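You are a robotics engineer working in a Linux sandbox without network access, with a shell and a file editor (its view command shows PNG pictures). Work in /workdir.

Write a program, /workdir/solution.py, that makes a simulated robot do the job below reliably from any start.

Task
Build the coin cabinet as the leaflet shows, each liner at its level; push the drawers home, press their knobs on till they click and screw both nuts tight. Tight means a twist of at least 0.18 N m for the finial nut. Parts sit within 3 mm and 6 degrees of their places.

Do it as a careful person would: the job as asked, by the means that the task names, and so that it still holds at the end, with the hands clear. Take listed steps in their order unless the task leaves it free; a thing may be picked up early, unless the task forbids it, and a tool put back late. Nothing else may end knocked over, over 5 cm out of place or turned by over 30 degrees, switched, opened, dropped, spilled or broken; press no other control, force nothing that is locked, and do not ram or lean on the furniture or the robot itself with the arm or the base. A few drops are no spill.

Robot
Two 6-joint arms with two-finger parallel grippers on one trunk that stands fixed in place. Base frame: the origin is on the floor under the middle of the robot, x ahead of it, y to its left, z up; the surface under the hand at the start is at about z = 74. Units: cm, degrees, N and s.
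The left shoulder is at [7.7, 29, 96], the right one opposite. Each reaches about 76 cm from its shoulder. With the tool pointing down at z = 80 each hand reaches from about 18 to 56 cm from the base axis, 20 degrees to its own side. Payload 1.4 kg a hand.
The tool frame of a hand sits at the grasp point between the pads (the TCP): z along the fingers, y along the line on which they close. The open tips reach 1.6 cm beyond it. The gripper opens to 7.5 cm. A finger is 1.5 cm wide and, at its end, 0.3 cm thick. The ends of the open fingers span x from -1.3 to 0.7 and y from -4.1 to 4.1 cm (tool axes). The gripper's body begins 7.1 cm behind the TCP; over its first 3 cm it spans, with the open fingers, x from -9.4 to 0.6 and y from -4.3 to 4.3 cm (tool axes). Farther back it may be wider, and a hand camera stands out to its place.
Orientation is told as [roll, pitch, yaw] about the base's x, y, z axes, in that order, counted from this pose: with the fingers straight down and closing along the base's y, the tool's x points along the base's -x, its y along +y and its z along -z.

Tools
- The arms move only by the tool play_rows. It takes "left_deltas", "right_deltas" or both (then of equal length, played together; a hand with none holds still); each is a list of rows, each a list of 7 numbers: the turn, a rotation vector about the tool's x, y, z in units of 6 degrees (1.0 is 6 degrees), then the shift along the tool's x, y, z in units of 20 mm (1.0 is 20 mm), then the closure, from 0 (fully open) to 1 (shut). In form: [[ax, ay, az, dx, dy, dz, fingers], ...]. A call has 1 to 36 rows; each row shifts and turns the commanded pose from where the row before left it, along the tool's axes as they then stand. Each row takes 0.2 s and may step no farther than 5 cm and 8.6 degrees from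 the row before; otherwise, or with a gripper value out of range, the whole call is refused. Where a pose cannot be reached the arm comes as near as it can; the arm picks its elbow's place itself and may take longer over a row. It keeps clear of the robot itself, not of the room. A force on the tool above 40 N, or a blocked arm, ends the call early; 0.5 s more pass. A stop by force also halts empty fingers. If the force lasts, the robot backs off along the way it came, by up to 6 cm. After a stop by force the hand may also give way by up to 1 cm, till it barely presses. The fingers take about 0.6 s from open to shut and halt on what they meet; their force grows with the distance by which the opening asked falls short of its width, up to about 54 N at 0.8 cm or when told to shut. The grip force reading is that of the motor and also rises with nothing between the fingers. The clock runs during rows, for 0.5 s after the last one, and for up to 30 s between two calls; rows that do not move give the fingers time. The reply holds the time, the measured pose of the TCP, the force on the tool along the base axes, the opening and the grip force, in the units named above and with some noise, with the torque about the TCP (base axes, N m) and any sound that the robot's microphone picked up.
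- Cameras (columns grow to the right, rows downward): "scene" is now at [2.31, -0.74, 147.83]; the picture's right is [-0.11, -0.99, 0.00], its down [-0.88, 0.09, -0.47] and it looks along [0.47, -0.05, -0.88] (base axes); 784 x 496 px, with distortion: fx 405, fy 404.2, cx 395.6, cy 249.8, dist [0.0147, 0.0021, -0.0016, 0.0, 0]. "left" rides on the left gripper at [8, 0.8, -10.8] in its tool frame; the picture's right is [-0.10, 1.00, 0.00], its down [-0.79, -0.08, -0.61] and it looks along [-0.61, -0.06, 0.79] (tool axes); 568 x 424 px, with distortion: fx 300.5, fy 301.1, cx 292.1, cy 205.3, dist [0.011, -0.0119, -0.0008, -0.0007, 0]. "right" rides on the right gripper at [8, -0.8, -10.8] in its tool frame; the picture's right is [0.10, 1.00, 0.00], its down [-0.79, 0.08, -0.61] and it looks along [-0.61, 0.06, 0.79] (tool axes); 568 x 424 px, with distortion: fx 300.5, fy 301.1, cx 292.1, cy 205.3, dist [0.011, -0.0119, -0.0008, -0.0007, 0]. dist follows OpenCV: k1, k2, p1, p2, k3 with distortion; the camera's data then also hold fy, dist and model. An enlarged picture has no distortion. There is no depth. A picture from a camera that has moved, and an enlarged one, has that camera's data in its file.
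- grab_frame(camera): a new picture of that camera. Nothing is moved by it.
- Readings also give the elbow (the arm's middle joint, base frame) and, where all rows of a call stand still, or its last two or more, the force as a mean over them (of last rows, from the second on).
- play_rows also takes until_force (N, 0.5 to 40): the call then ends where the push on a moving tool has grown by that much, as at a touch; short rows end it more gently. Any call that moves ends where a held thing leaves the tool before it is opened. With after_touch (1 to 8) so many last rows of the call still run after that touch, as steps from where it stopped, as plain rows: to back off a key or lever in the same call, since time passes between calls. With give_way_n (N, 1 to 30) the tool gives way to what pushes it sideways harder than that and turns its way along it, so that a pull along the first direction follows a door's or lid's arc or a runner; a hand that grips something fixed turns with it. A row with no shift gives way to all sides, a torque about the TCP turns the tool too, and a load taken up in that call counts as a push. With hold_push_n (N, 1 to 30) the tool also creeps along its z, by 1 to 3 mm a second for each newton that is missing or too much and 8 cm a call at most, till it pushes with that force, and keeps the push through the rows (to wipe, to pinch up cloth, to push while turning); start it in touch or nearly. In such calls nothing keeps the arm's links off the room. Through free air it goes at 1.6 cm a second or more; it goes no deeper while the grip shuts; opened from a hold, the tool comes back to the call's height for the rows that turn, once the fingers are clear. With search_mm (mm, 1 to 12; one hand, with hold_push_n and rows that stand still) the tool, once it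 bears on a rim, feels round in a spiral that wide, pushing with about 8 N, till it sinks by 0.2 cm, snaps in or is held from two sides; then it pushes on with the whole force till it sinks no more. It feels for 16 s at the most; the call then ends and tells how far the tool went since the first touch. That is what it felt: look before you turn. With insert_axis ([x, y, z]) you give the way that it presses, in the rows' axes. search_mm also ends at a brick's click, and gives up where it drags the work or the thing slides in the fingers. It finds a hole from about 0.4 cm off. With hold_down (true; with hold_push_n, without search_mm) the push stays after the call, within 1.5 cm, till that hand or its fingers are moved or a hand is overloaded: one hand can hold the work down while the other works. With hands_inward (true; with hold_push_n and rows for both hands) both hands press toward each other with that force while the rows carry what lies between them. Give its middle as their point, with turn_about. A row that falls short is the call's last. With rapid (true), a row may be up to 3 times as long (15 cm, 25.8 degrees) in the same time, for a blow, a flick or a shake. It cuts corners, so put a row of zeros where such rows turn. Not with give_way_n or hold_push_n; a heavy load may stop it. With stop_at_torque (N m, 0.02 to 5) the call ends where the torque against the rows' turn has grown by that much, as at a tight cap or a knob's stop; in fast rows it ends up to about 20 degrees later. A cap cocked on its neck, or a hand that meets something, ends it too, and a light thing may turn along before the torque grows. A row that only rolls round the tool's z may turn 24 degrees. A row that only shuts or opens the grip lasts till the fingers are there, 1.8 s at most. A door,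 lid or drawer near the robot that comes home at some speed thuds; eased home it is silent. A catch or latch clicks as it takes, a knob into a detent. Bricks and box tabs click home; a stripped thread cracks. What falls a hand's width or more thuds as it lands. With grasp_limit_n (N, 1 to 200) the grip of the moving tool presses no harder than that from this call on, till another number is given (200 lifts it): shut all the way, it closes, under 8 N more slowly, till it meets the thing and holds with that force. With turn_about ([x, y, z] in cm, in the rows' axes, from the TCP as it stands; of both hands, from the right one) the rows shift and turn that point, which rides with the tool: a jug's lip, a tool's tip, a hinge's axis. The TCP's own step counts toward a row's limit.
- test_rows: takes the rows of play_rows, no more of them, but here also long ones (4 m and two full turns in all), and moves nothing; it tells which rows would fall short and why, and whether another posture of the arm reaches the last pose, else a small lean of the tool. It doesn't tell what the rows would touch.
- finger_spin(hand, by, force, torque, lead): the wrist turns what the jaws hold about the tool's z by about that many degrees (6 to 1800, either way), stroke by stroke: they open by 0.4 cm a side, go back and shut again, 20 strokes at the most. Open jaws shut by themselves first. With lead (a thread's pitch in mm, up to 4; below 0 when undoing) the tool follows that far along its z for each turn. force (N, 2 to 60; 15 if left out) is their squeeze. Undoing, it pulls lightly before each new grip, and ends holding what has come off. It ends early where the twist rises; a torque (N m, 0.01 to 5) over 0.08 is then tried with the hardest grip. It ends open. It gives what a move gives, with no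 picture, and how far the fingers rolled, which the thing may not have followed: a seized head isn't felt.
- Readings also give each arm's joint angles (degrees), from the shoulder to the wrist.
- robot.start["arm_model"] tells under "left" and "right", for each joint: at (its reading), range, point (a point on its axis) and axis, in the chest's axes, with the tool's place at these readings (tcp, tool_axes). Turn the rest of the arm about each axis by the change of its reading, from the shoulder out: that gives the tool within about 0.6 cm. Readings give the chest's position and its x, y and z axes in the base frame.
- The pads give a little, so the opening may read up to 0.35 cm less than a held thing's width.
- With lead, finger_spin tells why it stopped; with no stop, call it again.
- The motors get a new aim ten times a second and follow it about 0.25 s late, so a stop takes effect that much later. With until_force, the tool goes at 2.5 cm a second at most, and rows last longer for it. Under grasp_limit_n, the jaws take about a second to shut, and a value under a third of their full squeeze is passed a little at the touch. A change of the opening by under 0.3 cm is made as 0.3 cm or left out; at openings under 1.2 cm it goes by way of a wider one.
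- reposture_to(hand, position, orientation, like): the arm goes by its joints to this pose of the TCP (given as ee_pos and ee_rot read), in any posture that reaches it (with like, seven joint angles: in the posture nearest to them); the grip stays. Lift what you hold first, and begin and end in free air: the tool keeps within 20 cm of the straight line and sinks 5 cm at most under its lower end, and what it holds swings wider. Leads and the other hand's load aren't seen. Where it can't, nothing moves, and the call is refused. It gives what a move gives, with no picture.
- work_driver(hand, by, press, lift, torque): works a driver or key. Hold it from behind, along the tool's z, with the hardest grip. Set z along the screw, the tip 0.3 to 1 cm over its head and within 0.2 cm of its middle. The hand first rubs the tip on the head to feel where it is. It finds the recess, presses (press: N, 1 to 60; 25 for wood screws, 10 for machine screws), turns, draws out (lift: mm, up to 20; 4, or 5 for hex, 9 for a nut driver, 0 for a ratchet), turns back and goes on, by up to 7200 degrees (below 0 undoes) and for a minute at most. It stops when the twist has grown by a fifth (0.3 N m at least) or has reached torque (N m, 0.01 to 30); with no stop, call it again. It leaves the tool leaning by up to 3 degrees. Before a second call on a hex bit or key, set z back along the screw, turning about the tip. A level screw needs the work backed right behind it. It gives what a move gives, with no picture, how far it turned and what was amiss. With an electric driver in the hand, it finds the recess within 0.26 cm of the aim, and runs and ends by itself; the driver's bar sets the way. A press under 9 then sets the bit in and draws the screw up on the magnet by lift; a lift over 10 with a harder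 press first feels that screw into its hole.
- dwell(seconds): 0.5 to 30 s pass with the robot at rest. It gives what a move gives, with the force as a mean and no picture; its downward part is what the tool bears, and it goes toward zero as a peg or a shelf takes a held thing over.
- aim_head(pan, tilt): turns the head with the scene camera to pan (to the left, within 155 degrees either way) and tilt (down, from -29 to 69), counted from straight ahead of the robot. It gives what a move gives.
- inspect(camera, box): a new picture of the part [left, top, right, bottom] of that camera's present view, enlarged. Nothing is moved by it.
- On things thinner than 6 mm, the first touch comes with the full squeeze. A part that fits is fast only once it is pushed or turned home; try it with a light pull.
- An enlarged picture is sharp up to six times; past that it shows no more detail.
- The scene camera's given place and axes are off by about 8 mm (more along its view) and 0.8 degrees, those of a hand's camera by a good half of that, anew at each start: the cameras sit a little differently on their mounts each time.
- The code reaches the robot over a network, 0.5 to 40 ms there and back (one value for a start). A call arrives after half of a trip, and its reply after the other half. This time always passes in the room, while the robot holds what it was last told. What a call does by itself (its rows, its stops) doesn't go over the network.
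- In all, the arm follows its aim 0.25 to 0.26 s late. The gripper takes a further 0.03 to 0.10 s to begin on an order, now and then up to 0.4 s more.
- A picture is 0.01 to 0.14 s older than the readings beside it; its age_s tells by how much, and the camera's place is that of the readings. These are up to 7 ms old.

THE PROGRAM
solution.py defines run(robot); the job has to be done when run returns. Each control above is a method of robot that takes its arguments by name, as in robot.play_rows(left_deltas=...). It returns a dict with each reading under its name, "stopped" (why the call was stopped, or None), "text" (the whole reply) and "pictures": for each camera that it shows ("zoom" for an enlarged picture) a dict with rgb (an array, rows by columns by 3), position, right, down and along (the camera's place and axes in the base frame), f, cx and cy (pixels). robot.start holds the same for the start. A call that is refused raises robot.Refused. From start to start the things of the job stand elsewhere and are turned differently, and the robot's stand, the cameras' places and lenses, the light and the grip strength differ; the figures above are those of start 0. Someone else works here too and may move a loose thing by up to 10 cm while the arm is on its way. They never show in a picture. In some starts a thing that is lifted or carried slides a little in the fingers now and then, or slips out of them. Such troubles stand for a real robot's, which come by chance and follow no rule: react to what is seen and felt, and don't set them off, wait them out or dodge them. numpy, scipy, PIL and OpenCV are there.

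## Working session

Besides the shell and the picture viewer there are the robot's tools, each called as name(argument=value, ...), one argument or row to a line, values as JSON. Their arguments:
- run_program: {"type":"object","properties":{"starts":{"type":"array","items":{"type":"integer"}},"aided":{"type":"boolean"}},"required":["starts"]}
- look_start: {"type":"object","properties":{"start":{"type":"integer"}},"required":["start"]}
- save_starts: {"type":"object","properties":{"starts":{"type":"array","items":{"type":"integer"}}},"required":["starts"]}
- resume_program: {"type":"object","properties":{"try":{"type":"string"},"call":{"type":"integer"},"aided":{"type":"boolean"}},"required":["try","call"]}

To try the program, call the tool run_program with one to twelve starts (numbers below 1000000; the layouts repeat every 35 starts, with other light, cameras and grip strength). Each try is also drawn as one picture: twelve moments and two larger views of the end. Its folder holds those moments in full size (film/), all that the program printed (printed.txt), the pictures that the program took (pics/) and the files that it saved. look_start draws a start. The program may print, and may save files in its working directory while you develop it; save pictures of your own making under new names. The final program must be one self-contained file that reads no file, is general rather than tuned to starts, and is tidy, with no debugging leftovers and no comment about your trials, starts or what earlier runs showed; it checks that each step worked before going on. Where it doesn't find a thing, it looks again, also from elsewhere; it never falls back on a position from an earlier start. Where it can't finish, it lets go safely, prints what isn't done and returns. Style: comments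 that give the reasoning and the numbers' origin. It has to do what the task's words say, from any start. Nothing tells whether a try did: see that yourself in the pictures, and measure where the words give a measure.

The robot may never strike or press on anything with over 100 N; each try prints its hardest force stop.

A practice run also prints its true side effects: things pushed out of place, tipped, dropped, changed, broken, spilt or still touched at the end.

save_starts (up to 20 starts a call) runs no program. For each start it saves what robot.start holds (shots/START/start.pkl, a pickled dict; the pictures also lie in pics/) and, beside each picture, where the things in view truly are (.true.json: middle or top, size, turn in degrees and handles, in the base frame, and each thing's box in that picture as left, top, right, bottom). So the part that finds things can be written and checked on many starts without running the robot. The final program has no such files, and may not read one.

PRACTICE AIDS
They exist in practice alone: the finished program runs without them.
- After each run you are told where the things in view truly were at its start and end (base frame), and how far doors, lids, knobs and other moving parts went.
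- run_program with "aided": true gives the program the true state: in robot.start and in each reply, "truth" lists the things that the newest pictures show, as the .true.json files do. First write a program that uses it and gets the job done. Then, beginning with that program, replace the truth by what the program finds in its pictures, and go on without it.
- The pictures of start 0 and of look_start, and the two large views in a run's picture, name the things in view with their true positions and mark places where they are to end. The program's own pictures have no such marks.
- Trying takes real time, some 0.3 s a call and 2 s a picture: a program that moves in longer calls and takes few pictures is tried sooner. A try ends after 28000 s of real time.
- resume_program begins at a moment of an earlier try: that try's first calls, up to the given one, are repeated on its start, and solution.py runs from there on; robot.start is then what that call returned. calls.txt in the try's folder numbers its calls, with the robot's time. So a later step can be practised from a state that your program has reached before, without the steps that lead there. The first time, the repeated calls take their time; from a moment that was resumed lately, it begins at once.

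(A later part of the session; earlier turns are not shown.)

resume_program(
  try="058_start90",
  call=194,
)

```text
start 90: the program ran to its end; ended at 304 s after 64 calls; force stops 0; side effects: none; picture: runs/062_start90/film.png
truly, at the start (base frame, cm): cabinet plinth middle [43.2, 3.9, 82.0], turned -89.0 degrees; cabinet side middle [48.2, 40.8, 80.8], turned -179.0 degrees; cabinet side middle [48.6, 22.8, 80.8], turned -179.0 degrees; cabinet back middle [53.8, 31.9, 80.5], turned -89.0 degrees; coin drawer middle [27.2, 38.8, 75.9], turned -89.0 degrees; dime liner middle [37.1, -14.7, 75.7], turned -90.0 degrees; coin drawer middle [27.6, 23.8, 75.9], turned -89.0 degrees; cent liner middle [24.0, -13.2, 75.7], turned 127.0 degrees; coin drawer middle [39.6, 39.1, 75.9], turned -89.0 degrees; nickel liner middle [37.1, -27.7, 75.7], turned -90.0 degrees; coin drawer middle [40.0, 24.1, 75.9], turned -89.0 degrees; quarter liner middle [26.3, -27.7, 75.7], turned -90.0 degrees; cabinet top middle [49.3, -17.3, 76.8], turned -90.0 degrees; name board middle [53.7, -34.0, 76.8], turned -90.0 degrees; drawer knob middle [26.7, -35.7, 75.7], turned 32.0 degrees; drawer knob middle [50.5, -28.2, 75.7], turned -102.0 degrees
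truly, at the end (base frame, cm): cabinet plinth middle [39.6, 3.8, 82.0], turned -89.0 degrees; cabinet side middle [39.4, 10.0, 81.4], turned -89.0 degrees; cabinet side middle [39.7, -2.4, 81.4], turned 91.0 degrees; cabinet back middle [51.7, 31.8, 80.5], turned -89.0 degrees; coin drawer middle [25.2, 39.1, 75.9], turned -89.0 degrees; dime liner middle [37.1, -14.7, 75.7], turned -90.0 degrees; coin drawer middle [25.4, 24.0, 75.9], turned -89.0 degrees; cent liner middle [24.0, -13.2, 75.7], turned 127.0 degrees; nickel liner middle [37.1, -27.7, 75.7], turned -90.0 degrees; coin drawer middle [37.8, 24.2, 75.9], turned -89.0 degrees; quarter liner middle [26.3, -27.7, 75.7], turned -90.0 degrees; cabinet top middle [49.3, -17.3, 76.8], turned -90.0 degrees; name board middle [53.7, -34.0, 76.8], turned -90.0 degrees; drawer knob middle [26.7, -35.7, 75.7], turned 32.0 degrees; drawer knob middle [50.5, -28.2, 75.7], turned -102.0 degrees; drawer knob middle [39.9, -39.5, 75.8], turned -88.0 degrees
```

```bash
cd /workdir; grep -v "^   step\|^      \|^   spot" runs/062_start90/printed.txt | cut -c1-220 | head -70
```

```text
(no output)
```

View /workdir/runs/062_start90/film.png

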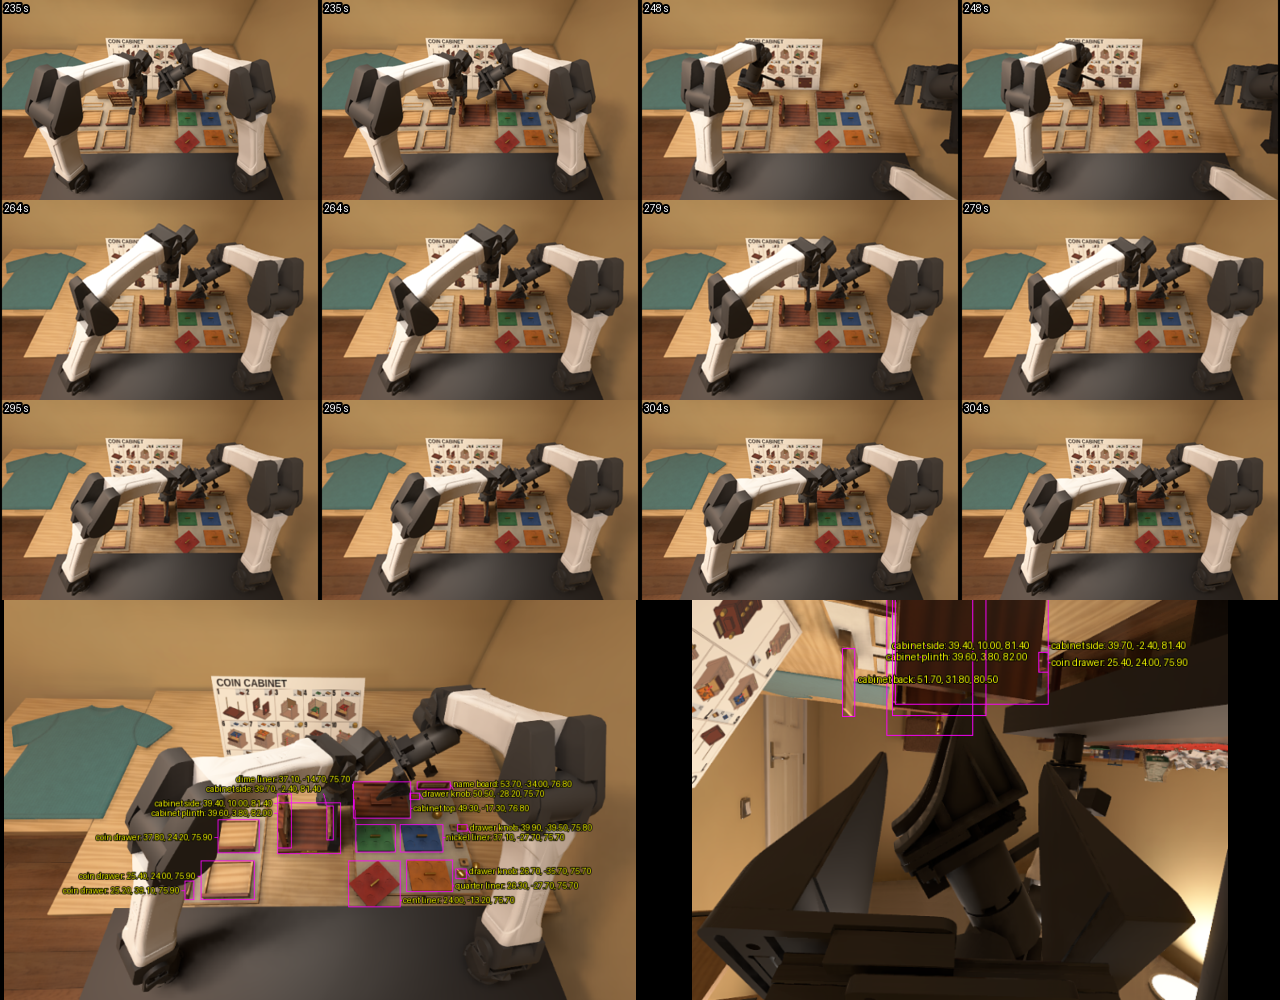

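```bash
cd /workdir && ls runs/062_start90 runs/059_start90 | head -40; cat src/y_run.py; cat dev/mk.sh; cat runs/059_start90/printed.txt | head -20; tail -3 runs/059_start90/calls.txt
```

```text
runs/059_start90:
calls.txt
ck_end.pkl
ck_right_side.pkl
dbg.txt
film
film.png
pics
printed.txt
s
solution.py

runs/062_start90:
calls.txt
ck_back.pkl
ck_right_side.pkl
dbg.txt
film
film.png
pics
printed.txt
s
solution.py
def run(robot):
    job, resume = dev_job(robot)
    for name, step, needed in job.steps():
        if resume and name != resume:
            continue
        resume = None
        checkpoint(job, name)
        if name == STOP:
            return
        try:
            if not job.attempt(name, step) and needed:
                print('not done:', name)
                break
        except Exception:
            log(traceback.format_exc())
            print('failed at', name, traceback.format_exc()[-200:])
            return
    else:
        print('all done')
    checkpoint(job, 'end')
    job.finish()
#!/bin/bash
# usage: [RESUME=runs/x/ck_y.pkl] [STOP=step] [SNAPS=0] mk.sh : development build
cd /workdir
{ cat src/0_head.py; echo "RESUME='${RESUME:+/workdir/$RESUME}'; STOP='$STOP'; RESTEP='$RESTEP'; SNAPS=${SNAPS:-1}"; cat dev/prelude.py; for f in src/[a-z]*.py; do echo; echo; cat $f; done; [ -n "$EXTRA" ] && cat $EXTRA; } > solution.py
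python3 -c "import ast;ast.parse(open('solution.py').read())"
right side: the left arm stopped in row 5 (left hand): the held thing left the tool; the commanded pose is now the measured one
right side: the fingers missed the right side
right side: no hand reaches there
right side: no hand reaches there
right side: no hand reaches there
right side: no hand reaches there
right side: no hand reaches there
right side: no hand reaches there
right side: no hand reaches there
right side: no hand reaches there
not done: right side
412 393.8 s play_rows
413 397.3 s play_rows
414 398.0 s play_rows
```

```bash
cd /workdir && cat src/k_job.py | sed -n 1,330p
```

```text
# ---------------------------------------------------------------------------
# The job, in the leaflet's order
# ---------------------------------------------------------------------------
PANEL_X = 51.0      # as far out as this the fingers still close square on a panel that faces the robot
DRAGGED = spread((0.6, 0.6, 0.005), (0.03, 0.03, 2))        # the doubt in a tray that was slid along
TIGHT = 0.3         # N m; 0.18 are asked for, and the pads slip on the knurl long before the thread could strip


class Job(Hands):
    def prepare(self):
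        for arm in self.arms:
            self.park(arm)
        self.turn_head(0, 58)
        self.survey(self.overview())
        log('missing', [p.name for p in self.parts if not p.found], self.order)  #DBG
        if self.order is None:
            raise Trouble('the leaflet could not be read')
        for arm, tray in zip(self.arms, self.trays.values()):
            self.get_bearings(arm, tray)
            self.park(arm)
        self.look_around(self.parts)

    def look_around(self, wanted):
        """Search for the wanted parts that the head does not find with the hands' cameras, which see behind things."""
        places = [(x, y, 0) for y in (-53, -34, -14, 14, 40) for x in (-14, 2, 18)]
        # A part that has been seen before is first looked for near that place.
        if len(wanted) == 1:
            places.sort(key=lambda place: np.linalg.norm(at(self.between, place) - wanted[0].middle))
        for place in places:
            point, arm = at(self.between, place), self.left if place[1] > 0 else self.right
            if not all(part.found for part in wanted) and not arm.held and self.watch(arm, point, distances=(20, 26)):
                self.look([arm], {})
                overview = Overview([arm.view()])
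                for part in wanted:
                    if not part.found and part.kind in FACES:
                        self.search(part, overview)
                self.search_brass(overview)
                log('looked around', place, [p.name for p in self.parts if not p.found])  #DBG
                self.park(arm)

    def in_cabinet(self, T):
        return lambda: self.plinth.world @ T

    def site(self, x=40.0, yaw=0.0):
        """A place for the cabinet midway between the trays and clear of the leaflet.

        Facing the robot at x = 40, both hands reach over its rods and square on to its back.
        """
        T = self.between
        x = min(x, self.fixtures['leaflet'].T[0, 3] - (10.5 if yaw else 12.5))
        return flat_pose(*at(T, (x - T[0, 3], 0, 0))[:2], TABLE_Z, yaw_of(T) + yaw)

    def keep_free(self):
        """The room that the cabinet and the way of its drawers take up at either of its sites."""
        return Body('site', slab((-18, 14), both(11), (0, 15)), self.site())

    def clear(self, zone):
        """Set the loose parts aside that lie in the zone."""
        for part in self.parts:
            if part.found and part.parent is None and part is not self.plinth:
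                balls = skin(part, np.eye(4))
                if clearance(balls[None, :, :3], balls[:, 3], [zone])[0] < 0:
                    log('CLEAR', part.name)  #DBG
                    self.set_aside(part, self.spots(part, [self.keep_free()]))

    def set_plinth(self):
        site = self.site()
        self.clear(Body('site', slab(both(7.3), both(9.2), (0, 15)), site))
        seen = False
        for _ in range(5):
            for arm in self.arms:
                self.park(arm)
            seen |= self.orient_plinth()
            distance, angle = apart(self.plinth.T, site)[0], wrap(yaw_of(self.plinth.T) - yaw_of(site))
            log('plinth', seen, distance, angle)  #DBG
            if seen and distance < 1.5 and abs(angle) < 5:
                return
            if not seen and abs(angle) > 90:
                self.plinth.T = self.plinth.T @ flat_pose(0, 0, 0, 180)
            # More than a quarter turn would cross the hands, so a larger one is made in two goes.
            self.carry_plinth(site @ flat_pose(0, 0, 0, angle / 2 if seen and abs(angle) > 105 else 0), 12.5)
        raise Trouble('the plinth does not face the front')

    def turn_cabinet(self, slack=1, yaw=-12.0):
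        """The hand rolls by 118 degrees at most. For its camera to pass over the cabinet when it brings a
        knob, the front has to be farther out and turned away from the right shoulder.

        Pressing on knobs may shift it; it is brought back once it is off by slack times 1.5 cm or 5 degrees.
        """
        site = self.site(45.0, yaw)
        # The lowest drawer will need the room in front.
        zone = slab(both(7.6), both(9.5), (0, 15))
        zone.solid((-17, 0), both(6.3), (PLINTH_HEIGHT, 15))
        for _ in range(2):
            distance, angle = apart(self.plinth.T, site)
            log('cabinet', distance, angle)  #DBG
            if max(distance / 1.5, angle / 5) < slack or any(arm.held for arm in self.arms):
                return
            self.clear(Body('site', zone, site))
            for arm in self.arms:
                self.park(arm)
            self.carry_plinth(site, ROD_TIP - 0.6)

    def turn_for_knob(self, seat):
        """Where the leaflet keeps the cabinet near, the lowest hole may be all but out of reach. Then it is turned the other way."""
        for yaw in (20.0,) if yaw_of(self.plinth.T) > 8 else (-12.0, 20.0):
            self.turn_cabinet(2, yaw)
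            if max(ease(arm, seat.stops('knob'), self.grips['knob'], self.obstacles(*self.knobs)).max() for arm in self.arms) > -1.2:
                return

    def need(self, part):
        """Search for the part if it has been lost."""
        if not part.found:
            for arm in self.arms:
                self.park(arm)
            self.survey(self.overview())
            self.look_around([part])
        if not part.found:
            # What was ruled out gets another chance.
            self.false_leads = []
            raise Trouble(f'the {part.name} is not found')

    def within_reach(self, part):
        """Whether any grip reaches the part. Once tries at it have failed, there has to be some reach to spare."""
        for arm in self.arms:
            spare = 1.2 * min(len(arm.taboos), 2) * unit((part.middle - arm.base) * (1, 1, 0))
            stops = [Stop(shifted(stop.T, spare), stop.out) for stop in pick_stops(part)]
            if np.isfinite(ease(arm, stops, self.grips[part.kind]).max()):
                return True
        return False

    def rake(self, part):
        """Draw a nut or a knob nearer by 7 cm, under the shut fingers. It may tumble, and has to be found anew."""
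        def hold(drawn):
            return flat_pose(*part.middle[:2], part.middle[2] + part.shape.profile[:, 1].max(), heading) @ pose(-drawn * EX)

        arm = self.nearest(part.middle)
        heading = math.degrees(math.atan2(*(part.middle - arm.base)[1::-1]))
        grip = best_grip([arm], [Stop(hold(drawn), 2 * EZ) for drawn in (0, 7)], rakes(), self.obstacles(part))[1]
        self.park(arm.other)
        arm.open_to(0, grasp_limit_n=20)
        self.travel(arm, arm.reach(shifted(hold(0) @ grip.T, 2 * EZ)))
        self.see_loose(arm, part)
        arm.settle(hold(0) @ grip.T, within=0.2, tries=3)
        way = arm.reach([hold(drawn) @ grip.T for drawn in range(8)])
        arm.play(arm.paced(way + arm.aim - arm.q + arm.lead(-4 * EZ, part.middle), 2))
        log('raked', gap(arm.tool.T, hold(7) @ grip.T), arm.force)  #DBG
        part.found = False
        arm.relax()
        arm.slide(shifted(arm.tool.T, 3 * EZ))

    def fit_part(self, part, seat, host, finish=None):
        # After a mishap the part may well be in its seat, also if the head has taken it to be loose there.
        if (part.parent is host or not part.found or part.loose and seat.near(part)) and self.find_in_seat(part, seat, host):
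            return
        self.need(part)
        if isinstance(part.shape, Turned) and part.parent is None and not self.within_reach(part):
            self.rake(part)
            self.need(part)
        arm, stop = self.fetch(part, seat)
        self.put(arm, seat, stop, host, finish or self.looks_home)

    def fit_panel(self, panel, seat, host):
        """The grip on a thin panel cannot be changed, so its tray is drawn nearer until one grip serves both ends."""
        for _ in range(2 * panel.loose):
            move = self.plan(panel, seat.stops(panel.kind), list)
            if move is None or move.score < -3:
                self.draw_near(panel, panel.T[0, 3] - 3)
        self.fit_part(panel, seat, host)

    def fit_side(self, side, y):
        seat = Seat(self.in_cabinet(pose((0, y, SIDE_FOOT))), {self.plinth: NUDGED},
                    (ROD_TIP - SIDE_FOOT, PLINTH_HEIGHT - SIDE_FOOT))
        self.fit_part(side, seat, self.plinth)

    def between_sides(self, x, z):
        """The pose at the height z of the cabinet, midway between the sides as they truly stand."""
        def where():
            left, right = (at(side.T, (x, 0, z - SIDE_FOOT)) for side in self.sides)
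            return self.plinth.world @ flat_pose(*(left + right)[:2] / 2, z, math.degrees(math.atan2(right[0] - left[0], 2 * ROD_Y)))
        return where

    def carcass(self):
        return {self.plinth: NUDGED, **dict.fromkeys(self.sides, LOOSE_FIT)}

    def fit_back(self):
        mouth = self.between_sides(4.81, TOP_FOOT)
        drop = TOP_FOOT - PLINTH_HEIGHT
        self.fit_panel(self.back, Seat(lambda: mouth() @ pose((0, 0, -drop)), self.carcass(), (drop, drop - 0.53)), self.plinth)

    def fit_liner(self, i):
        """The drawers are alike, so the liner goes into any that it can be brought to."""
        def seat(drawer):
            # The drawer's front stands 1.1 cm above its walls and is passed a little to the rear.
            return Seat(lambda: drawer.world @ pose(LINER_SEAT), {drawer: NUDGED}, (DRAWER_WALL - LINER_SEAT[2],),
                        air=1.45, aside=0.35 * EX)

        liner, drawers = self.liners[self.order[i]], self.drawers
        if liner.loose:
            k = next((k for k in range(i, 4) if drawers[k].found
                      and self.plan(liner, seat(drawers[k]).stops(liner.kind), lambda: self.spots(liner))), i)
            drawers[i], drawers[k] = drawers[k], drawers[i]
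        self.need(drawers[i])
        # Right before the robot's plate there is no room for the hand.
        point = at(drawers[i].world, LINER_SEAT)
        if point[0] < 30 and not any(np.isfinite(ease(arm, seat(drawers[i]).stops(liner.kind), self.grips[liner.kind],
                                                      self.obstacles(liner)).max()) for arm in self.arms):
            self.set_aside(drawers[i], [s for s in self.spots(drawers[i], [self.keep_free()]) if 30 < at(s.T, LINER_SEAT)[0] < 44])
        self.fit_part(liner, seat(drawers[i]), drawers[i])

    def fit_drawer(self, drawer, level):
        # It goes in half a centimetre high, to clear the rails' ends, and is let go where the hand has room.
        shorts = (1.5, 2.5, 3.3) if level > PLINTH_HEIGHT else (1.5, 2.5, 3.5, 4.5)
        self.fit_part(drawer, Seat(self.between_sides(DRAWER_FRONT, level + 0.5), self.carcass(), (DRAWER_LENGTH,),
                                   -EX, shorts, sink=0.5), self.plinth)

    def push_home(self, drawer, level, click=False):
        """Push on the drawer's front, or on its knob, until it is flush with the sides and, if need be, a click is heard."""
        seat = Seat(self.between_sides(DRAWER_FRONT, level), self.carcass(), out=-EX)
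        knob = next((k for k in self.knobs if k.parent is drawer), None)
        for beyond in (0.1, 0.3, 0.6, None):
            log('push home', seat.depth(drawer))  #DBG
            # A knob that has twice borne double the force that it takes has snapped in between two calls, unheard.
            loose = click and not self.clicked() and beyond in (0.1, 0.3)
            # 0.3 cm are allowed; the cameras are good to 0.1 cm.
            if seat.depth(drawer) < (0.2 if knob else 0.14) and not loose:
                return
            if beyond is None:
                raise Trouble(f'{drawer.name} does not go home')
            point = (-KNOB_LENGTH * bool(knob), 0, KNOB_HOLE)
            self.push(drawer, point, seat, beyond, SLIDING, (lambda arm: self.press(arm, knob, seat)) if loose else None)

    def choose(self, parts, i, seat):
        """Of alike parts, bring the one that is easiest to get to the seat to the place i in their list."""
        scores = {}
        for k in range(i, len(parts)):
            if parts[i].found and parts[i].parent is None and parts[k].found and max(scores.values(), default=-9) < -1:
                move = self.plan(parts[k], seat.stops(parts[k].kind), lambda: self.spots(parts[k]))
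                scores[k] = move.score if move else -np.inf
        k = max(scores, key=scores.get, default=i)
        log('choose', scores)  #DBG
        parts[i], parts[k] = parts[k], parts[i]
        return parts[i]

    def fit_knob(self, i):
        def finish(arms, seat, stop):
            arm = arms[0]
            for radius in (0.6, 0.9, None):
                if self.clicked():
                    break
                # The drawer and the grip give, so a pin beside the hole feels much like one in it.
                self.see_held(arms, seat, knob.shape.corners)
                log('  pin: depth %.2f astray %.2f' % (seat.depth(knob), self.astray(arm, seat, stop.twin)), 'drawer out %.2f' % (DRAWER_FRONT - drawer.T[0, 3]))  #DBG
                if (ajar := DRAWER_FRONT - drawer.T[0, 3]) > 0.3:
                    arm.slide(shifted(arm.tool.T, -ajar * seat.outward()), 3)
                    drawer.T = shifted(drawer.T, ajar * EX)
                if seat.depth(knob) < 0.55 * PIN_LENGTH:
                    self.press(arm, knob, seat)
                    break
                if radius is None or self.astray(arm, seat, stop.twin) > 0.7:
                    break
                self.wiggle(arm, seat, stop.twin, radius)
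                self.feed(arm, seat, stop.twin, -0.15, 0.17, 0.3, 0.2)
            if self.clicked():
                knob.move_to(seat.pose(0, stop.twin))
            return self.clicked()

        drawer = self.drawers[i]
        seat = Seat(lambda: drawer.world @ pose((0, 0, KNOB_HOLE), rot(EY, -90)),
                    {self.plinth: NUDGED, drawer: SLIDING}, (PIN_LENGTH,), air=0.6)
        if self.knobs[i].loose and not self.clicked():
            # A pin that had stuck may have drawn the drawer out.
            if DRAWER_FRONT - drawer.T[0, 3] > 0.6:
                self.push_home(drawer, DRAWER_LEVELS[i])
            self.turn_for_knob(seat)
        knob = self.choose(self.knobs, i, seat)
        if not self.clicked():
            self.fit_part(knob, seat, drawer, finish)
        knob.found, knob.parent = True, drawer
        knob.move_to(seat.where())
        self.push_home(drawer, DRAWER_LEVELS[i], click=True)
        if not self.clicked():
            if not self.find_in_seat(knob, seat, drawer) or seat.depth(knob) > 0.25:
                raise Trouble(f'the {knob.name} does not snap in')
            print(f'The {knob.name} is pressed on as far as it goes, but no click was heard.')

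    def press(self, arm, knob, seat):
        """Press the knob on. If the cabinet slides away before it clicks, the other hand holds that down for a second go."""
        self.bear_on(arm, knob, seat)
        if not self.clicked():
            with self.held_down(arm.other):
                self.bear_on(arm, knob, seat)

    @contextlib.contextmanager
    def held_down(self, arm):
        """Within this block the arm's fingertips lean on the top liner with 20 N, so that the cabinet does not slide."""
        gap_left, before = 0.3, arm.q
        tips = [(x, y, DRAWER_LEVELS[-1] + LINER_SEAT[2] + 0.55 + gap_left) for x, y in ((2, 0), (1.5, -2), (1.5, 2), (-2.5, 0))]
        grips = [grip for tip in tips for angle in range(0, 180, 30)
                 for grip in pinches([tip], rot(EZ, angle) @ EY, range(-45, 46, 15), 0, abs(tip[1]) / 4)]
        grip = best_grip([arm], [Stop(self.plinth.T, 3 * EZ)], grips, self.obstacles(), wary=True)[1]
        arm.open_to(0, grasp_limit_n=20)
        self.travel(arm, arm.reach(shifted(self.plinth.T @ grip.T, 3 * EZ)))
        self.look([arm], {self.plinth: 9 * NUDGED}, at(self.plinth.T, self.plinth.shape.corners))
        arm.settle(self.plinth.T @ grip.T, within=0.2, tries=3)
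        try:
            arm.slide(shifted(arm.tool.T, -gap_left * EZ), 2)
            arm.play(arm.paced([arm.aim + arm.lead(-20 * EZ, at(arm.tool.T, FINGERTIP * EZ))], 2))
            log('  hold down', gap(arm.tool.T, self.plinth.T @ grip.T), arm.force)  #DBG
            yield
        finally:
            log('  held down', gap(arm.tool.T, self.plinth.T @ grip.T), arm.force)  #DBG
            arm.relax()
            arm.slide(shifted(arm.tool.T, 3 * EZ))
        self.travel(arm, before)

    def bear_on(self, arm, knob, seat):
        """Bear on the knob, 2 N harder at each step, until it snaps in or the cabinet slides, as it does at about 12 N if left free."""
        point, start, inward, gone = knob.middle, arm.tool.T, -seat.outward(), 0
        for i in range(13):
            if self.clicked() or gone > 0.9:
                break
            # The joints' friction would lead the push aside, so the hand is steered back onto the pin's axis.
            aim = arm.aim + arm.lead(2 * inward, point) + 0.7 * (arm.reach(shifted(start, gone * inward)) - arm.q)
            # A pin that has caught on the rim comes free when it is rubbed round.
            rub = [arm.lead(2 * rot(inward, angle) @ EZ, point) for angle in range(0, 360, 60)] * (i > 2)
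            arm.play(arm.paced(aim + np.array([*rub, np.zeros(6)]), 3))
            gone = (arm.tool.T - start)[:3, 3] @ inward
            log('  press', 2 * i + 2, (arm.tool.T - start)[:3, 3] @ seat.where()[:3, :3], arm.force, self.link.heard)  #DBG
        arm.relax()
```

```bash
cd /workdir && sed -n 330,549p src/k_job.py
```

```text
        arm.relax()
        # The pin's last stretch and the give of the wrist make up 0.6 cm at most.
        self.plinth.T = shifted(self.plinth.T, max(0, gone - 0.6) * inward * (1, 1, 0))

    def fit_top(self):
        if self.top.loose:
            self.turn_cabinet(2)
        self.fit_part(self.top, Seat(self.in_cabinet(pose((0, 0, TOP_FOOT))), {self.plinth: NUDGED}, (ROD_TIP - TOP_FOOT,)),
                      self.plinth)

    def fit_nut(self, i, y):
        rest = TOP_FOOT + TOP_THICKNESS + NUT_RUN
        seat = Seat(self.in_cabinet(pose((0, y, rest))), {self.plinth: NUDGED, self.top: LOOSE_FIT}, (ROD_TIP - rest,), air=0.7)
        self.fit_part(self.choose(self.nuts, i, seat), seat, self.plinth)

    def longest_stroke(self, nut):
        """By how many degrees the nut can be turned in one stroke at most, and the arm and the grip that begin it."""
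        strokes = []
        for arm, T in itertools.product(self.arms, spinners()):
            poses = np.array([flat_pose(0, 0, 0, -angle) @ T for angle in range(0, 720, 6)])
            q, slack = arm.backward(nut.world @ poses)
            good = (slack > 4) & (arm.room(q, self.obstacles(nut), NUT_WIDTH + 1.8, wary=False) > 0.2)
            good[1:] &= np.abs(np.diff(q, axis=0)).max(1) < 20
            # The hand comes and goes at a stroke's beginning.
            starts = np.flatnonzero(arm.backward(drawn_back(nut.world @ poses[:60], 3.3))[1] > 2)
            strokes += [(6 * good[k:].argmin() - 6, arm, Grip(poses[k], NUT_WIDTH, 0, 3.3)) for k in starts]
        return max(strokes, key=lambda stroke: stroke[0], default=(0, None, None))

    def screw_tight(self, nut):
        """Run the nut down with a light grip until it bears, then tighten it slowly with the hardest."""
        def hold(angle):
            return nut.world @ flat_pose(0, 0, -NUT_PITCH * angle / 360, -angle) @ grip.T

        span, arm, grip = self.longest_stroke(nut)
        log('SCREW', arm and arm.name, span)  #DBG
        if span < 45:
            raise Trouble(f'no hand can turn the {nut.name}')
        self.park(arm.other)
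        self.close_on(arm, nut, grip, lambda: hold(0), 20)
        home, bears = TOP_FOOT + TOP_THICKNESS, False
        for _ in range(int(NUT_RUN / NUT_PITCH * 360 / span) + 8):
            angles = spaced(0, min(span, 70), 2) if bears else spaced(0, span, 8)
            felt = arm.twist(arm.reach([hold(angle) for angle in angles]), TIGHT if bears else TIGHT / 2)
            turned = wrap(-yaw_of(arm.tool.T @ inv(hold(0))) - 120) + 120
            log('  stroke', round(turned), felt, arm.torque, gap(arm.tool.T, hold(turned))[:3], arm.opening, 'z %.2f' % (nut.T[2, 3] - home))  #DBG
            arm.open_to(NUT_WIDTH + 1.6)
            nut.T[2, 3] = home if felt else max(home, nut.T[2, 3] - NUT_PITCH * turned / 360)
            arm.play(arm.reach([hold(angle) for angle in spaced(turned, 0, 8)]))
            if bears and felt:
                break
            bears = felt
            # Each grip pulls the soft arm's aim a little aside, which would add up.
            arm.aim = arm.q
            arm.settle(hold(0), within=0.1, tries=4)
            self.pinch(arm, nut, grip, 200 if bears else 20)
        else:
            raise Trouble(f'the {nut.name} does not get tight')
        arm.slide(drawn_back(arm.tool.T, grip.back))
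        around = at(nut.world, nut.shape.corners)
        seen = self.look([arm], {self.top: LOOSE_FIT, nut: spread((0.03, 0.03, 0.3), 0.3)}, around, around)
        log('  nut', seen, nut.T[:3, 3] - (0, 0, home))  #DBG
        if not seen or nut.T[2, 3] > home + 0.4:
            raise Trouble(f'the {nut.name} is not down on the top')

    def fit_board(self):
        seat = Seat(lambda: self.top.world @ pose((4.78, 0, 0.3)), {self.plinth: NUDGED, self.top: LOOSE_FIT}, (TOP_THICKNESS - 0.3,))
        self.fit_panel(self.board, seat, self.top)

    @contextlib.contextmanager
    def loaded(self, tray):
        """Within this block, what stands on the tray moves with it."""
        riders = [p for p in self.parts if p.found and p.parent is None
                  and np.all(np.abs(at(inv(tray.T), p.middle)[:2]) < tray.shape.hi[0, :2])]
        for part in riders:
            part.attach(tray)
        try:
            yield
        finally:
            for part in riders:
                part.attach(None)

    def draw_near(self, panel, x=PANEL_X):
        """The fingers cannot close square on a panel at the far end of the reach, and askew it would jam
        in its slot. So its tray is first drawn nearer, by the panel."""
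        tray = self.trays[HOLDERS[panel.kind][0]]
        for _ in range(3):
            distance = panel.T[0, 3] - x
            log('DRAW', distance)  #DBG
            if distance < 1.5 or panel.fallen or abs(at(inv(tray.T), panel.middle)[0] - 15.2) > 1:
                return
            # The soft arm stays about a centimetre behind.
            pull = -(distance + 1) * tray.T[:3, 0]
            arm, grip = best_grip(self.arms, [Stop(panel.T, pull)], hooks(panel.kind), self.obstacles(panel))
            self.park(arm.other)
            self.close_on(arm, panel, grip, lambda: panel.T @ grip.T, 12)
            before = arm.tool.T[:3, 3]
            arm.slide(shifted(arm.tool.T, pull), 2.5)
            arm.relax()
            with self.loaded(tray):
                tray.T = shifted(tray.T, (arm.tool.T[:3, 3] - before) * (1, 1, 0))
                arm.open_to(grip.width + 2)
                arm.slide(drawn_back(arm.tool.T, 3.5))
                if not self.look([arm], {tray: DRAGGED}, at(tray.T, tray.shape.corners)):
                    raise Trouble(f'the {tray.name} is not seen')

    def put_back(self, tray):
        """Push a tray that was drawn near back to its place, by the holder of the panel."""
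        point = (14.38, 0, 2.3) if tray.kind == 'left tray' else (14.3, -5.6, 1.4)
        for _ in range(3):
            distance = (self.homes[tray] - tray.T)[:3, 3] @ tray.T[:3, 0]
            log('tray off', gap(tray.T, self.homes[tray]) * (1, 1, 1, 57, 57, 57))  #DBG
            if distance < 1.5:
                return
            home = tray.T @ pose((distance, 0, 0))
            with self.loaded(tray):
                self.push(tray, point, Seat(lambda: home, out=-EX), 0, DRAGGED)

    def steps(self):
        """The steps' names, what does each, and whether the job has to stop if it fails."""
        left, right = self.trays.values()
        steps = [('survey', self.prepare, True), ('plinth', self.set_plinth, True),
                 ('left tray near', lambda: self.draw_near(self.back), False),
                 ('left side', lambda: self.fit_side(self.sides[0], ROD_Y), True),
                 ('right side', lambda: self.fit_side(self.sides[1], -ROD_Y), True),
                 ('back', self.fit_back, True), ('left tray back', lambda: self.put_back(left), False),
                 ('turn cabinet', self.turn_cabinet, False)]
        for i, level in enumerate(DRAWER_LEVELS):
            steps += [(f'liner {i + 1}', lambda i=i: self.fit_liner(i), True),
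                      (f'drawer {i + 1}', lambda i=i, z=level: self.fit_drawer(self.drawers[i], z), True),
                      (f'push {i + 1}', lambda i=i, z=level: self.push_home(self.drawers[i], z), True)]
        steps += [(f'knob {i + 1}', lambda i=i: self.fit_knob(i), True) for i in range(4)]
        steps += [('top', self.fit_top, True), ('right tray near', lambda: self.draw_near(self.board), False)]
        for i, y in enumerate(both(ROD_Y)):
            steps += [(f'nut {i + 1}', lambda i=i, y=y: self.fit_nut(i, y), True),
                      (f'screw {i + 1}', lambda i=i: self.screw_tight(self.nuts[i]), True)]
        return steps + [('board', self.fit_board, True), ('right tray back', lambda: self.put_back(right), False),
                        ('check', self.check_drawers, True)]

    def check_drawers(self):
        """The work on the cabinet may have shaken a drawer out."""
        for arm in self.arms:
            self.park(arm)
        front = at(self.plinth.T, corners((DRAWER_FRONT - 2, -7, 0), (DRAWER_FRONT, 7, TOP_FOOT)))
        arms = [self.right] * self.watch(self.right, front.mean(0), self.drawers, distances=(11, 16), outward=-self.plinth.T[:3, 0])
        if not self.look(arms, {**self.carcass(), **dict.fromkeys(self.drawers, SLIDING)}, front):
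            raise Trouble('the drawers are not seen')
        for drawer, level in zip(self.drawers, DRAWER_LEVELS):
            self.push_home(drawer, level)

    def stand_by(self, arm):
        """Take a hand out of the head's view. What it holds stays upright."""
        if not arm.held:
            # The fingers may still be round something.
            arm.open_to(min(FULL_OPENING, arm.opening + 1.4))
            if arm.room(arm.q[None], self.obstacles(), arm.opening, wary=False)[0] < 1:
                with contextlib.suppress(Trouble):
                    arm.slide(drawn_back(arm.tool.T, 3.3))
            return self.park(arm)
        q, slack = arm.backward(np.array([pose((x, arm.side * y, z), rot(EZ, yaw) @ arm.tool.T[:3, :3]) for x, y, z, yaw
                                          in itertools.product((24, 30, 36), (28, 36), (100, 105), range(0, 360, 20))]))
        for k in np.argsort(np.abs(q - arm.q) @ JOINT_REACH + 1000 * (slack < 3))[:3]:
            if slack[k] >= 3 and self.travel(arm, q[k], must=False):
                return None

    def unload(self, arm):
        """Set down what the hand holds, if there is a place for it."""
        if arm.held and (spot := self.best_stop(arm, self.spots(arm.held))):
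            self.set_down(arm, spot)

    def abandon(self, arm):
        """What the hand could not set down in a free place is lowered until it bears on something."""
        if arm.held:
            drop = at(arm.held.world, arm.held.shape.corners)[:, 2].min() - TABLE_Z
            way, slack = arm.backward(np.array(line(arm.tool.T, shifted(arm.tool.T, -drop * EZ))))
            with contextlib.suppress(Trouble):
                arm.play(arm.paced(way[np.minimum.accumulate(slack) > 0], 2), until_force=10)
            self.let_go(arm, None)

    def recover(self, failures):
        """Free the hands and take stock, since things may have slipped or been moved."""
        for arm in self.arms:
            arm.relax()
            if arm.held:
                with contextlib.suppress(Trouble):
                    self.check_grip(arm)
        # An empty hand goes first, since it may be in the other's way.
        for arm in sorted(self.arms, key=lambda a: a.held is not None):
            # A fresh grip may do better.
            if failures > 1:
                self.unload(arm)
            self.stand_by(arm)
        if self.between is not None:
            self.survey(self.overview())

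    def attempt(self, name, step):
        """Try a step up to ten times. Returns whether it was done."""
        self.link.heard, self.left.taboos, self.right.taboos = '', [], []
        for failures in range(10):
            try:
                if failures:
                    self.recover(failures)
                step()
                return True
            # A refused call, or a fit that breaks down on a poor picture, is met like any other trouble.
            except Exception as trouble:
                print(f'{name}: {trouble}')
                for arm in self.arms:
                    arm.taboos.append(arm.q)
                log('TROUBLE', name, trouble, '' if isinstance(trouble, Trouble) else traceback.format_exc())  #DBG
        return False

    def finish(self):
        """Leave the hands empty and clear, and the trays in their places."""
        for action, things in ((self.unload, self.arms), (self.abandon, self.arms), (self.stand_by, self.arms),
                               (self.put_back, self.homes), (self.stand_by, self.arms)):
            for thing in things:
                try:
                    action(thing)
                except Exception as trouble:
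                    print(f'tidying up: {trouble}')
```

```bash
cd /workdir && grep -n "SCOOP\|slipp\|left the tool\|missed\|TAKE\|calls\|#" runs/059_start90/dbg.txt | cut -c1-200 | head -30; sed -n 1,12p runs/059_start90/dbg.txt | cut -c1-200; grep -n "" runs/059_start90/calls.txt | sed -n '195,300p' | awk '{printf "%s %s %s | ", $1,$2,$4}'
```

```text
3:TAKE right side left score -1.2 tcp [ 1.82  0.   11.25] z [ 0.5   0.   -0.87] x [-0.87  0.   -0.5 ] to (array([39.64, -2.58, 75.39]), 1)
6: look #1 c199 True [0.9] left [ 0.12 -0.29 -0.03 -0.36 -0.34 -0.16] 
11:      REPLY play_rows stopped in row 5 (left hand): the held thing left the tool; the commanded pose is now the measured one {'stopped in row 5 (left hand)': 'the held thing left the tool; the comm
12:TROUBLE right side the left arm stopped in row 5 (left hand): the held thing left the tool; the commanded pose is now the measured one 
62: look #2 c228 True [0.91] right [ 0.28  0.15  0.04 -0.55 -0.26 -0.19] 
65:SCOOP right [45.5  23.49 78.48] [-6.15  0.   10.38] [ 0.87  0.   -0.5 ] [ 1.8 -0.  -0. ] [ 2.9  -5.37  0.  ] [ 0.52  0.69 -0.5 ]
67:  under [-0.17  2.37 -0.19 -0.23  0.14  0.42] [ 0.  -1.5 -0.1] #3 c236
68:  risen [-0.53  5.51  4.77 -0.24  0.07  0.62] [ 0.8 -0.4 -2.2] #4 c239
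70:TROUBLE right side the fingers missed the right side 
92: look #5 c266 True [0.86, 0.58, 0.84] right [ 0.03 -0.11 -0.01 -0.06 -0.12 -0.19] 
235: look #6 c401 True [0.92] left [-0.11  0.01 -0.23 -0.39  0.63  0.8 ] 
238: look #7 c410 True [0.92] left [-0.13 -0.05 -0.11 -0.14  0.45  0.19] 
resume /workdir/runs/058_start90/ck_right_side.pkl back
=== CHECKPOINT right side call 194 real 84 t None
TAKE right side left score -1.2 tcp [ 1.82  0.   11.25] z [ 0.5   0.   -0.87] x [-0.87  0.   -0.5 ] to (array([39.64, -2.58, 75.39]), 1)
travel right 1 legs to [ 24.97 -32.85 111.46] [-10. -30.  95.  80.   0.   0.] lag [ 1.18 -0.08 -0.76  0.71 -1.71  1.3 ]
travel left 3 legs to [46.21 22.87 89.69] [ -16.   37.   75.   75.   26. -110.] lag [-0.02  0.62 -0.31 -0.26  0.43 -0.33]
 look #1 c199 True [0.9] left [ 0.12 -0.29 -0.03 -0.36 -0.34 -0.16] 
      right side [ 0.02  0.12 -0.02 -0.21  0.31  0.04] 0.79/449 0.98/950 | 94 84 91 88 95 91 78
 at grip, miss [-0.    0.03  0.01  0.22  0.24  0.19] opening 3.12
 closed 1.36
PUT right side left [39.72 -2.53 75.39] 0
      REPLY play_rows stopped in row 5 (left hand): the held thing left the tool; the commanded pose is now the measured one {'stopped in row 5 (left hand)': 'the held thing left the tool; the command
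TROUBLE right side the left arm stopped in row 5 (left hand): the held thing left the tool; the commanded pose is now the measured one 
195:195 239.4 play_rows | 196:196 240.2 play_rows | 197:197 244.5 play_rows | 198:198 244.5 grab_frame | 199:199 244.6 inspect | 200:200 246.5 play_rows | 201:201 248.0 play_rows | 202:202 248.7 play_rows | 203:203 249.7 play_rows | 204:204 251.0 play_rows | 205:205 253.2 play_rows | 206:206 253.9 play_rows | 207:207 254.6 play_rows | 208:208 255.5 play_rows | 209:209 258.7 play_rows | 210:210 259.4 play_rows | 211:211 259.4 grab_frame | 212:212 259.4 inspect | 213:213 259.5 inspect | 214:214 259.5 inspect | 215:215 259.6 inspect | 216:216 259.6 inspect | 217:217 259.7 inspect | 218:218 259.7 inspect | 219:219 259.8 inspect | 220:220 259.8 inspect | 221:221 259.9 inspect | 222:222 259.9 inspect | 223:223 259.9 inspect | 224:224 261.1 inspect | 225:225 269.5 play_rows | 226:226 276.6 play_rows | 227:227 276.6 grab_frame | 228:228 276.7 inspect | 229:229 278.8 play_rows | 230:230 280.1 play_rows | 231:231 280.8 play_rows | 232:232 281.5 play_rows | 233:233 282.2 play_rows | 234:234 284.4 play_rows | 235:235 284.4 grab_frame | 236:236 284.4 inspect | 237:237 287.4 play_rows | 238:238 287.4 grab_frame | 239:239 287.4 inspect | 240:240 288.6 play_rows | 241:241 289.6 play_rows | 242:242 290.9 play_rows | 243:243 291.6 play_rows | 244:244 292.3 play_rows | 245:245 293.2 play_rows | 246:246 294.2 play_rows | 247:247 295.7 play_rows | 248:248 302.1 play_rows | 249:249 302.1 grab_frame | 250:250 302.2 inspect | 251:251 302.2 inspect | 252:252 302.3 inspect | 253:253 302.3 inspect | 254:254 302.4 inspect | 255:255 302.4 inspect | 256:256 302.4 inspect | 257:257 302.5 inspect | 258:258 302.5 inspect | 259:259 302.6 inspect | 260:260 302.6 inspect |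 261:261 302.7 inspect | 262:262 303.7 inspect | 263:263 306.4 play_rows | 264:264 313.2 play_rows | 265:265 313.3 grab_frame | 266:266 313.3 inspect | 267:267 316.0 play_rows | 268:268 316.7 play_rows | 269:269 317.6 play_rows | 270:270 318.6 play_rows | 271:271 320.1 play_rows | 272:272 326.7 play_rows | 273:273 326.7 grab_frame | 274:274 326.7 inspect | 275:275 326.8 inspect | 276:276 326.8 inspect | 277:277 326.8 inspect | 278:278 326.9 inspect | 279:279 326.9 inspect | 280:280 326.9 inspect | 281:281 327.0 inspect | 282:282 327.0 inspect | 283:283 327.1 inspect | 284:284 327.1 inspect | 285:285 327.2 inspect | 286:286 328.1 inspect | 287:287 330.7 play_rows | 288:288 331.7 play_rows | 289:289 332.6 play_rows | 290:290 333.5 play_rows | 291:291 334.2 play_rows | 292:292 334.2 grab_frame | 293:293 334.3 inspect | 294:294 334.3 inspect | 295:295 334.4 inspect | 296:296 334.4 inspect | 297:297 334.4 inspect | 298:298 334.4 inspect | 299:299 334.5 inspect | 300:300 334.5 inspect | 
```

resume_program(
  try="059_start90",
  call=210,
)

```text
start 90: the program ran to its end; ended at 535 s after 235 calls; force stops 0; side effects: none; picture: runs/063_start90/film.png
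truly, at the start (base frame, cm): cabinet plinth middle [43.2, 3.9, 82.0], turned -89.0 degrees; cabinet side middle [48.2, 40.8, 80.8], turned -179.0 degrees; cabinet side middle [48.6, 22.8, 80.8], turned -179.0 degrees; cabinet back middle [53.8, 31.9, 80.5], turned -89.0 degrees; coin drawer middle [27.2, 38.8, 75.9], turned -89.0 degrees; dime liner middle [37.1, -14.7, 75.7], turned -90.0 degrees; coin drawer middle [27.6, 23.8, 75.9], turned -89.0 degrees; cent liner middle [24.0, -13.2, 75.7], turned 127.0 degrees; coin drawer middle [39.6, 39.1, 75.9], turned -89.0 degrees; nickel liner middle [37.1, -27.7, 75.7], turned -90.0 degrees; coin drawer middle [40.0, 24.1, 75.9], turned -89.0 degrees; quarter liner middle [26.3, -27.7, 75.7], turned -90.0 degrees; cabinet top middle [49.3, -17.3, 76.8], turned -90.0 degrees; name board middle [53.7, -34.0, 76.8], turned -90.0 degrees; drawer knob middle [26.7, -35.7, 75.7], turned 32.0 degrees; drawer knob middle [50.5, -28.2, 75.7], turned -102.0 degrees
truly, at the end (base frame, cm): cabinet plinth middle [39.6, 3.8, 82.0], turned -89.0 degrees; cabinet side middle [39.4, 10.0, 81.4], turned -89.0 degrees; cabinet side middle [54.0, -2.1, 82.0], turned 86.0 degrees; cabinet back middle [54.1, 31.8, 80.5], turned -90.0 degrees; coin drawer middle [27.6, 39.1, 75.9], turned -90.0 degrees; dime liner middle [37.1, -14.7, 75.7], turned -90.0 degrees; coin drawer middle [27.7, 24.1, 75.9], turned -90.0 degrees; cent liner middle [24.0, -13.2, 75.7], turned 127.0 degrees; coin drawer middle [40.0, 39.2, 75.9], turned -90.0 degrees; nickel liner middle [37.1, -27.7, 75.7], turned -90.0 degrees; coin drawer middle [40.1, 24.2, 75.9], turned -90.0 degrees; quarter liner middle [26.3, -27.7, 75.7], turned -90.0 degrees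; cabinet top middle [49.3, -17.3, 76.8], turned -90.0 degrees; name board middle [53.7, -34.0, 76.8], turned -90.0 degrees; drawer knob middle [26.7, -35.7, 75.7], turned 32.0 degrees; drawer knob middle [50.5, -28.2, 75.7], turned -102.0 degrees
right side: the right arm fell short in row 2 (row 2: joint 4 at its end (1 is at the shoulder); short by 0.3 cm and 0.0 degrees)
right side: the left arm fell short in row 2 (row 2: joint 4 at its end (1 is at the shoulder); short by 1.2 cm and 0.0 degrees)
right side: no hand reaches there
right side: no hand reaches there
right side: no hand reaches there
right side: no hand reaches there
right side: no hand reaches there
right side: no hand reaches there
right side: no hand reaches there
right side: no hand reaches there
not done: right side
```

```bash
cd /workdir; grep -v "^   step\|^   spot" runs/063_start90/dbg.txt | cut -c1-230 | head -70
```

```text
=== CHECKPOINT right side call 194 real 11 t None
TAKE right side left score -1.2 tcp [ 1.82  0.   11.25] z [ 0.5   0.   -0.87] x [-0.87  0.   -0.5 ] to (array([39.64, -2.58, 75.39]), 1)
      REPLY play_rows None {'right hand out of reach, approached as far as the arm can': 'row 2 (row 2: joint 4 at its end (1 is at the shoulder); short by 0.3 cm and 0.0 degrees)'}
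TROUBLE right side the right arm fell short in row 2 (row 2: joint 4 at its end (1 is at the shoulder); short by 0.3 cm and 0.0 degrees) 
      REPLY play_rows None {'left hand out of reach, approached as far as the arm can': 'row 2 (row 2: joint 4 at its end (1 is at the shoulder); short by 1.2 cm and 0.0 degrees)', 'heard': 'thud'}
TROUBLE right side the left arm fell short in row 2 (row 2: joint 4 at its end (1 is at the shoulder); short by 1.2 cm and 0.0 degrees) 
travel left 1 legs to [ 23.45  33.99 113.82] [ 10. -30.  95.  80.   0.   0.] lag [ 0.36 -3.34  6.86 -5.76 -2.32 -1.21]
travel right 1 legs to [ 24.67 -33.1  111.74] [-10. -30.  95.  80.   0.   0.] lag [ 1.51  0.25 -0.18  0.12 -0.97  1.24]
 watch right from [  0.61 -16.74   8.32] sine 0.94 [np.float64(0.0)]
travel right 1 legs to [39.56 -7.15 86.71] [ 27.  20. 110.  26.  34. -57.] lag [ 0.25  0.32 -0.37 -0.23  0.4  -0.45]
 look #1 c221 True [0.62, 0.51, 0.62] right [ 0.07 -0.06 -0.01  0.13 -0.12 -0.03] 
      plinth [-0.    0.08  0.    0.    0.   -0.  ] 0.91/187 0.90/207 | 15 90 90 100 91 59
 look #2 c221 False [0.72, 0.52, 0.51] right [ 0.02 -0.02  0.04  0.07 -0.07 -0.01] 
      plinth [ 0.03  0.04 -0.   -0.01 -0.01  0.02] 0.90/197 0.92/274 
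      right side [-0.07  0.06  1.02 -3.09 -0.1   0.01] 0.67/147 0.44/152 | 90 90 100 92 59 87
 look #3 c221 False [0.53, 0.49, 0.61] right [ 0.01 -0.01 -0.    0.01 -0.02 -0.02] 
      plinth [ 0.02 -0.01 -0.   -0.   -0.   -0.01] 0.92/172 0.92/238 
      right side [-0.16 -0.17 -1.83  1.07 -4.6  -5.48] 0.50/92 0.36/288 | 89 91 100 92 56 83
 look #4 c221 False [0.58, 0.52, 0.56] right [ 0.01 -0.02 -0.01 -0.1  -0.05 -0.04] 
      plinth [ 0.02 -0.03 -0.    0.01  0.   -0.  ] 0.88/175 0.89/176 
      right side [ 0.11 -0.   -1.12  1.78 -0.1  -0.05] 0.59/132 0.24/201 | 90 92 100 92 58 84
 look #5 c221 False [0.63, 0.52, 0.62] right [ 0.01 -0.01 -0.01 -0.1  -0.05 -0.05] 
      plinth [ 0.02 -0.03 -0.    0.    0.   -0.01] 0.90/199 0.92/248 
      right side [ 0.09 -0.92 -1.21  0.04 -3.91 -5.12] 0.34/76 0.48/405 | 89 93 100 92 59 85
 look #6 c221 False [0.69, 0.53, 0.65] right [ 0.   -0.01 -0.02 -0.16 -0.03 -0.08] 
      plinth [ 0.01 -0.06  0.    0.01  0.    0.03] 0.94/356 0.93/234 
      right side [ 0.07 -0.4   2.29  0.27 -2.77 -6.03] 0.57/42 0.42/160 | 89 93 100 92 55 82
 look #7 c221 False [0.67, 0.54, 0.68] right [ 0.   -0.01 -0.02 -0.17 -0.03 -0.08] 
      plinth [ 0.01 -0.06  0.    0.01  0.    0.03] 0.94/356 0.92/235 
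      right side [ 0.07 -0.35  1.16  0.5  -2.73 -5.94] 0.55/41 0.40/206 | 89 93 100 91 56 80
 look #8 c221 False [0.71, 0.55, 0.7] right [ 0.   -0.01 -0.02 -0.14 -0.02 -0.06] 
      plinth [ 0.01 -0.05 -0.    0.01  0.    0.01] 0.93/375 0.93/242 
      right side [-0.07 -0.43  1.41  0.28 -1.27 -6.22] 0.69/42 0.42/142 | 89 93 100 92 61 83
 look #9 c221 False [0.72, 0.6, 0.69] right [ 0.   -0.01 -0.01 -0.15 -0.02 -0.06] 
      plinth [ 0.01 -0.05 -0.    0.01  0.    0.01] 0.94/376 0.93/242 
      right side [-0.07 -0.43  0.3   0.26 -1.27 -6.23] 0.69/42 0.42/142 | 89 93 100 92 61 83
 look #10 c221 False [0.71, 0.55, 0.72] right [ 0.01 -0.01 -0.01 -0.15 -0.04 -0.09] 
      plinth [ 0.03 -0.05 -0.    0.01  0.   -0.  ] 0.94/378 0.93/244 
      right side [ 0.06 -0.44 -0.82  0.25 -1.26 -6.2 ] 0.66/40 0.43/143 | 89 93 100 92 62 84
 look #11 c221 False [0.73, 0.59, 0.72] right [ 0.01 -0.   -0.04 -0.11  0.03 -0.08] 
      plinth [ 0.01 -0.06  0.    0.01  0.   -0.06] 0.93/410 0.93/261 
      right side [ 0.   -0.4   1.45  1.18 -0.65 -6.14] 0.88/36 0.49/275 | 88 93 100 90 65 82
 look #12 c221 False [0.72, 0.59, 0.72] right [ 0.01 -0.   -0.03 -0.12  0.02 -0.09] 
      plinth [ 0.01 -0.06  0.    0.01  0.   -0.06] 0.93/410 0.93/261 
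      right side [-0.   -0.4   0.33  1.12 -0.64 -6.04] 0.88/36 0.49/274 | 88 93 100 90 65 82
 look #13 c221 False [0.73, 0.58, 0.72] right [ 0.01 -0.01 -0.03 -0.13  0.03 -0.09] 
      plinth [ 0.01 -0.06  0.    0.01  0.   -0.07] 0.93/411 0.93/261 
      right side [-0.   -0.4  -0.78  1.15 -0.65 -6.1 ] 0.88/36 0.49/275 | 89 94 100 90 64 83
 look #14 c221 False [0.74, 0.6, 0.74] right [ 0.01 -0.   -0.03 -0.12  0.02 -0.08] 
      plinth [ 0.02 -0.05  0.    0.01  0.   -0.07] 0.93/427 0.94/282 
      right side [-0.05 -0.42 -0.32  1.21 -0.53 -6.13] 0.78/32 0.49/239 | 88 93 100 91 66 82
 look #15 c221 False [0.74, 0.62, 0.73] right [ 0.01 -0.   -0.03 -0.13  0.02 -0.08] 
      plinth [ 0.02 -0.05  0.    0.01  0.   -0.07] 0.93/426 0.94/284 
      right side [ 0.03 -0.43 -1.44  1.2  -0.54 -6.12] 0.76/32 0.52/247 | 88 93 100 90 65 80
travel left 1 legs to [ 24.04  33.48 112.34] [ 10. -30.  95.  80.   0.   0.] lag [ 0.05 -0.05  0.34 -0.29 -0.14 -0.37]
travel right 1 legs to [ 25.06 -32.82 111.63] [-10. -30.  95.  80.   0.   0.] lag [-0.11 -0.16 -0.4   0.66  0.   -0.01]
 watch left from [-7.01 30.21 14.67] sine 0.96 []
travel left 1 legs to [35.98 34.58 86.06] [ 24.  15. 120.  50. -42. 100.] lag [ 0.17  0.42  0.69 -0.53 -0.34  0.45]
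 look #16 c240 True [0.9] left [-0.11  0.12 -0.12  0.25  0.05 -0.36] | 93 92 96 82 86 98
looked around (2, 14, 0) []
travel left 1 legs to [ 24.18  33.5  112.3 ] [ 10. -30.  95.  80.   0.   0.] lag [-0.05  0.37 -0.32  0.54  0.2  -0.28]
 watch left from [ 8.01 25.85 12.77] sine 0.99 [np.float64(0.02)]
travel left 1 legs to [43.45 22.33 83.93] [ -1.  36.  94.  59. -41. 107.] lag [-0.32  0.44  0.63 -0.81 -0.73 -0.04]
 look #17 c246 True [0.9] left [ 0.15  0.08 -0.11  0.32 -0.22 -0.02] | 90 92 89 89 88 85
TROUBLE right side no hand reaches there 
travel left 1 legs to [ 24.26  33.62 112.42] [ 10. -30.  95.  80.   0.   0.] lag [-0.59  0.11  0.09  0.4   0.62 -0.72]
 watch left from [ 1.05 27.04 12.77] sine 0.96 [np.float64(0.0)]
travel left 1 legs to [39.96 21.87 83.33] [ -1.  23. 115.  38. -43.  87.] lag [-0.13  0.79  0.13 -0.78 -0.72  0.24]
 look #18 c269 True [0.92] left [-0.02  0.07 -0.07  0.2   0.04  0.14] | 91 94 86 94 90 48
TROUBLE right side no hand reaches there 
```

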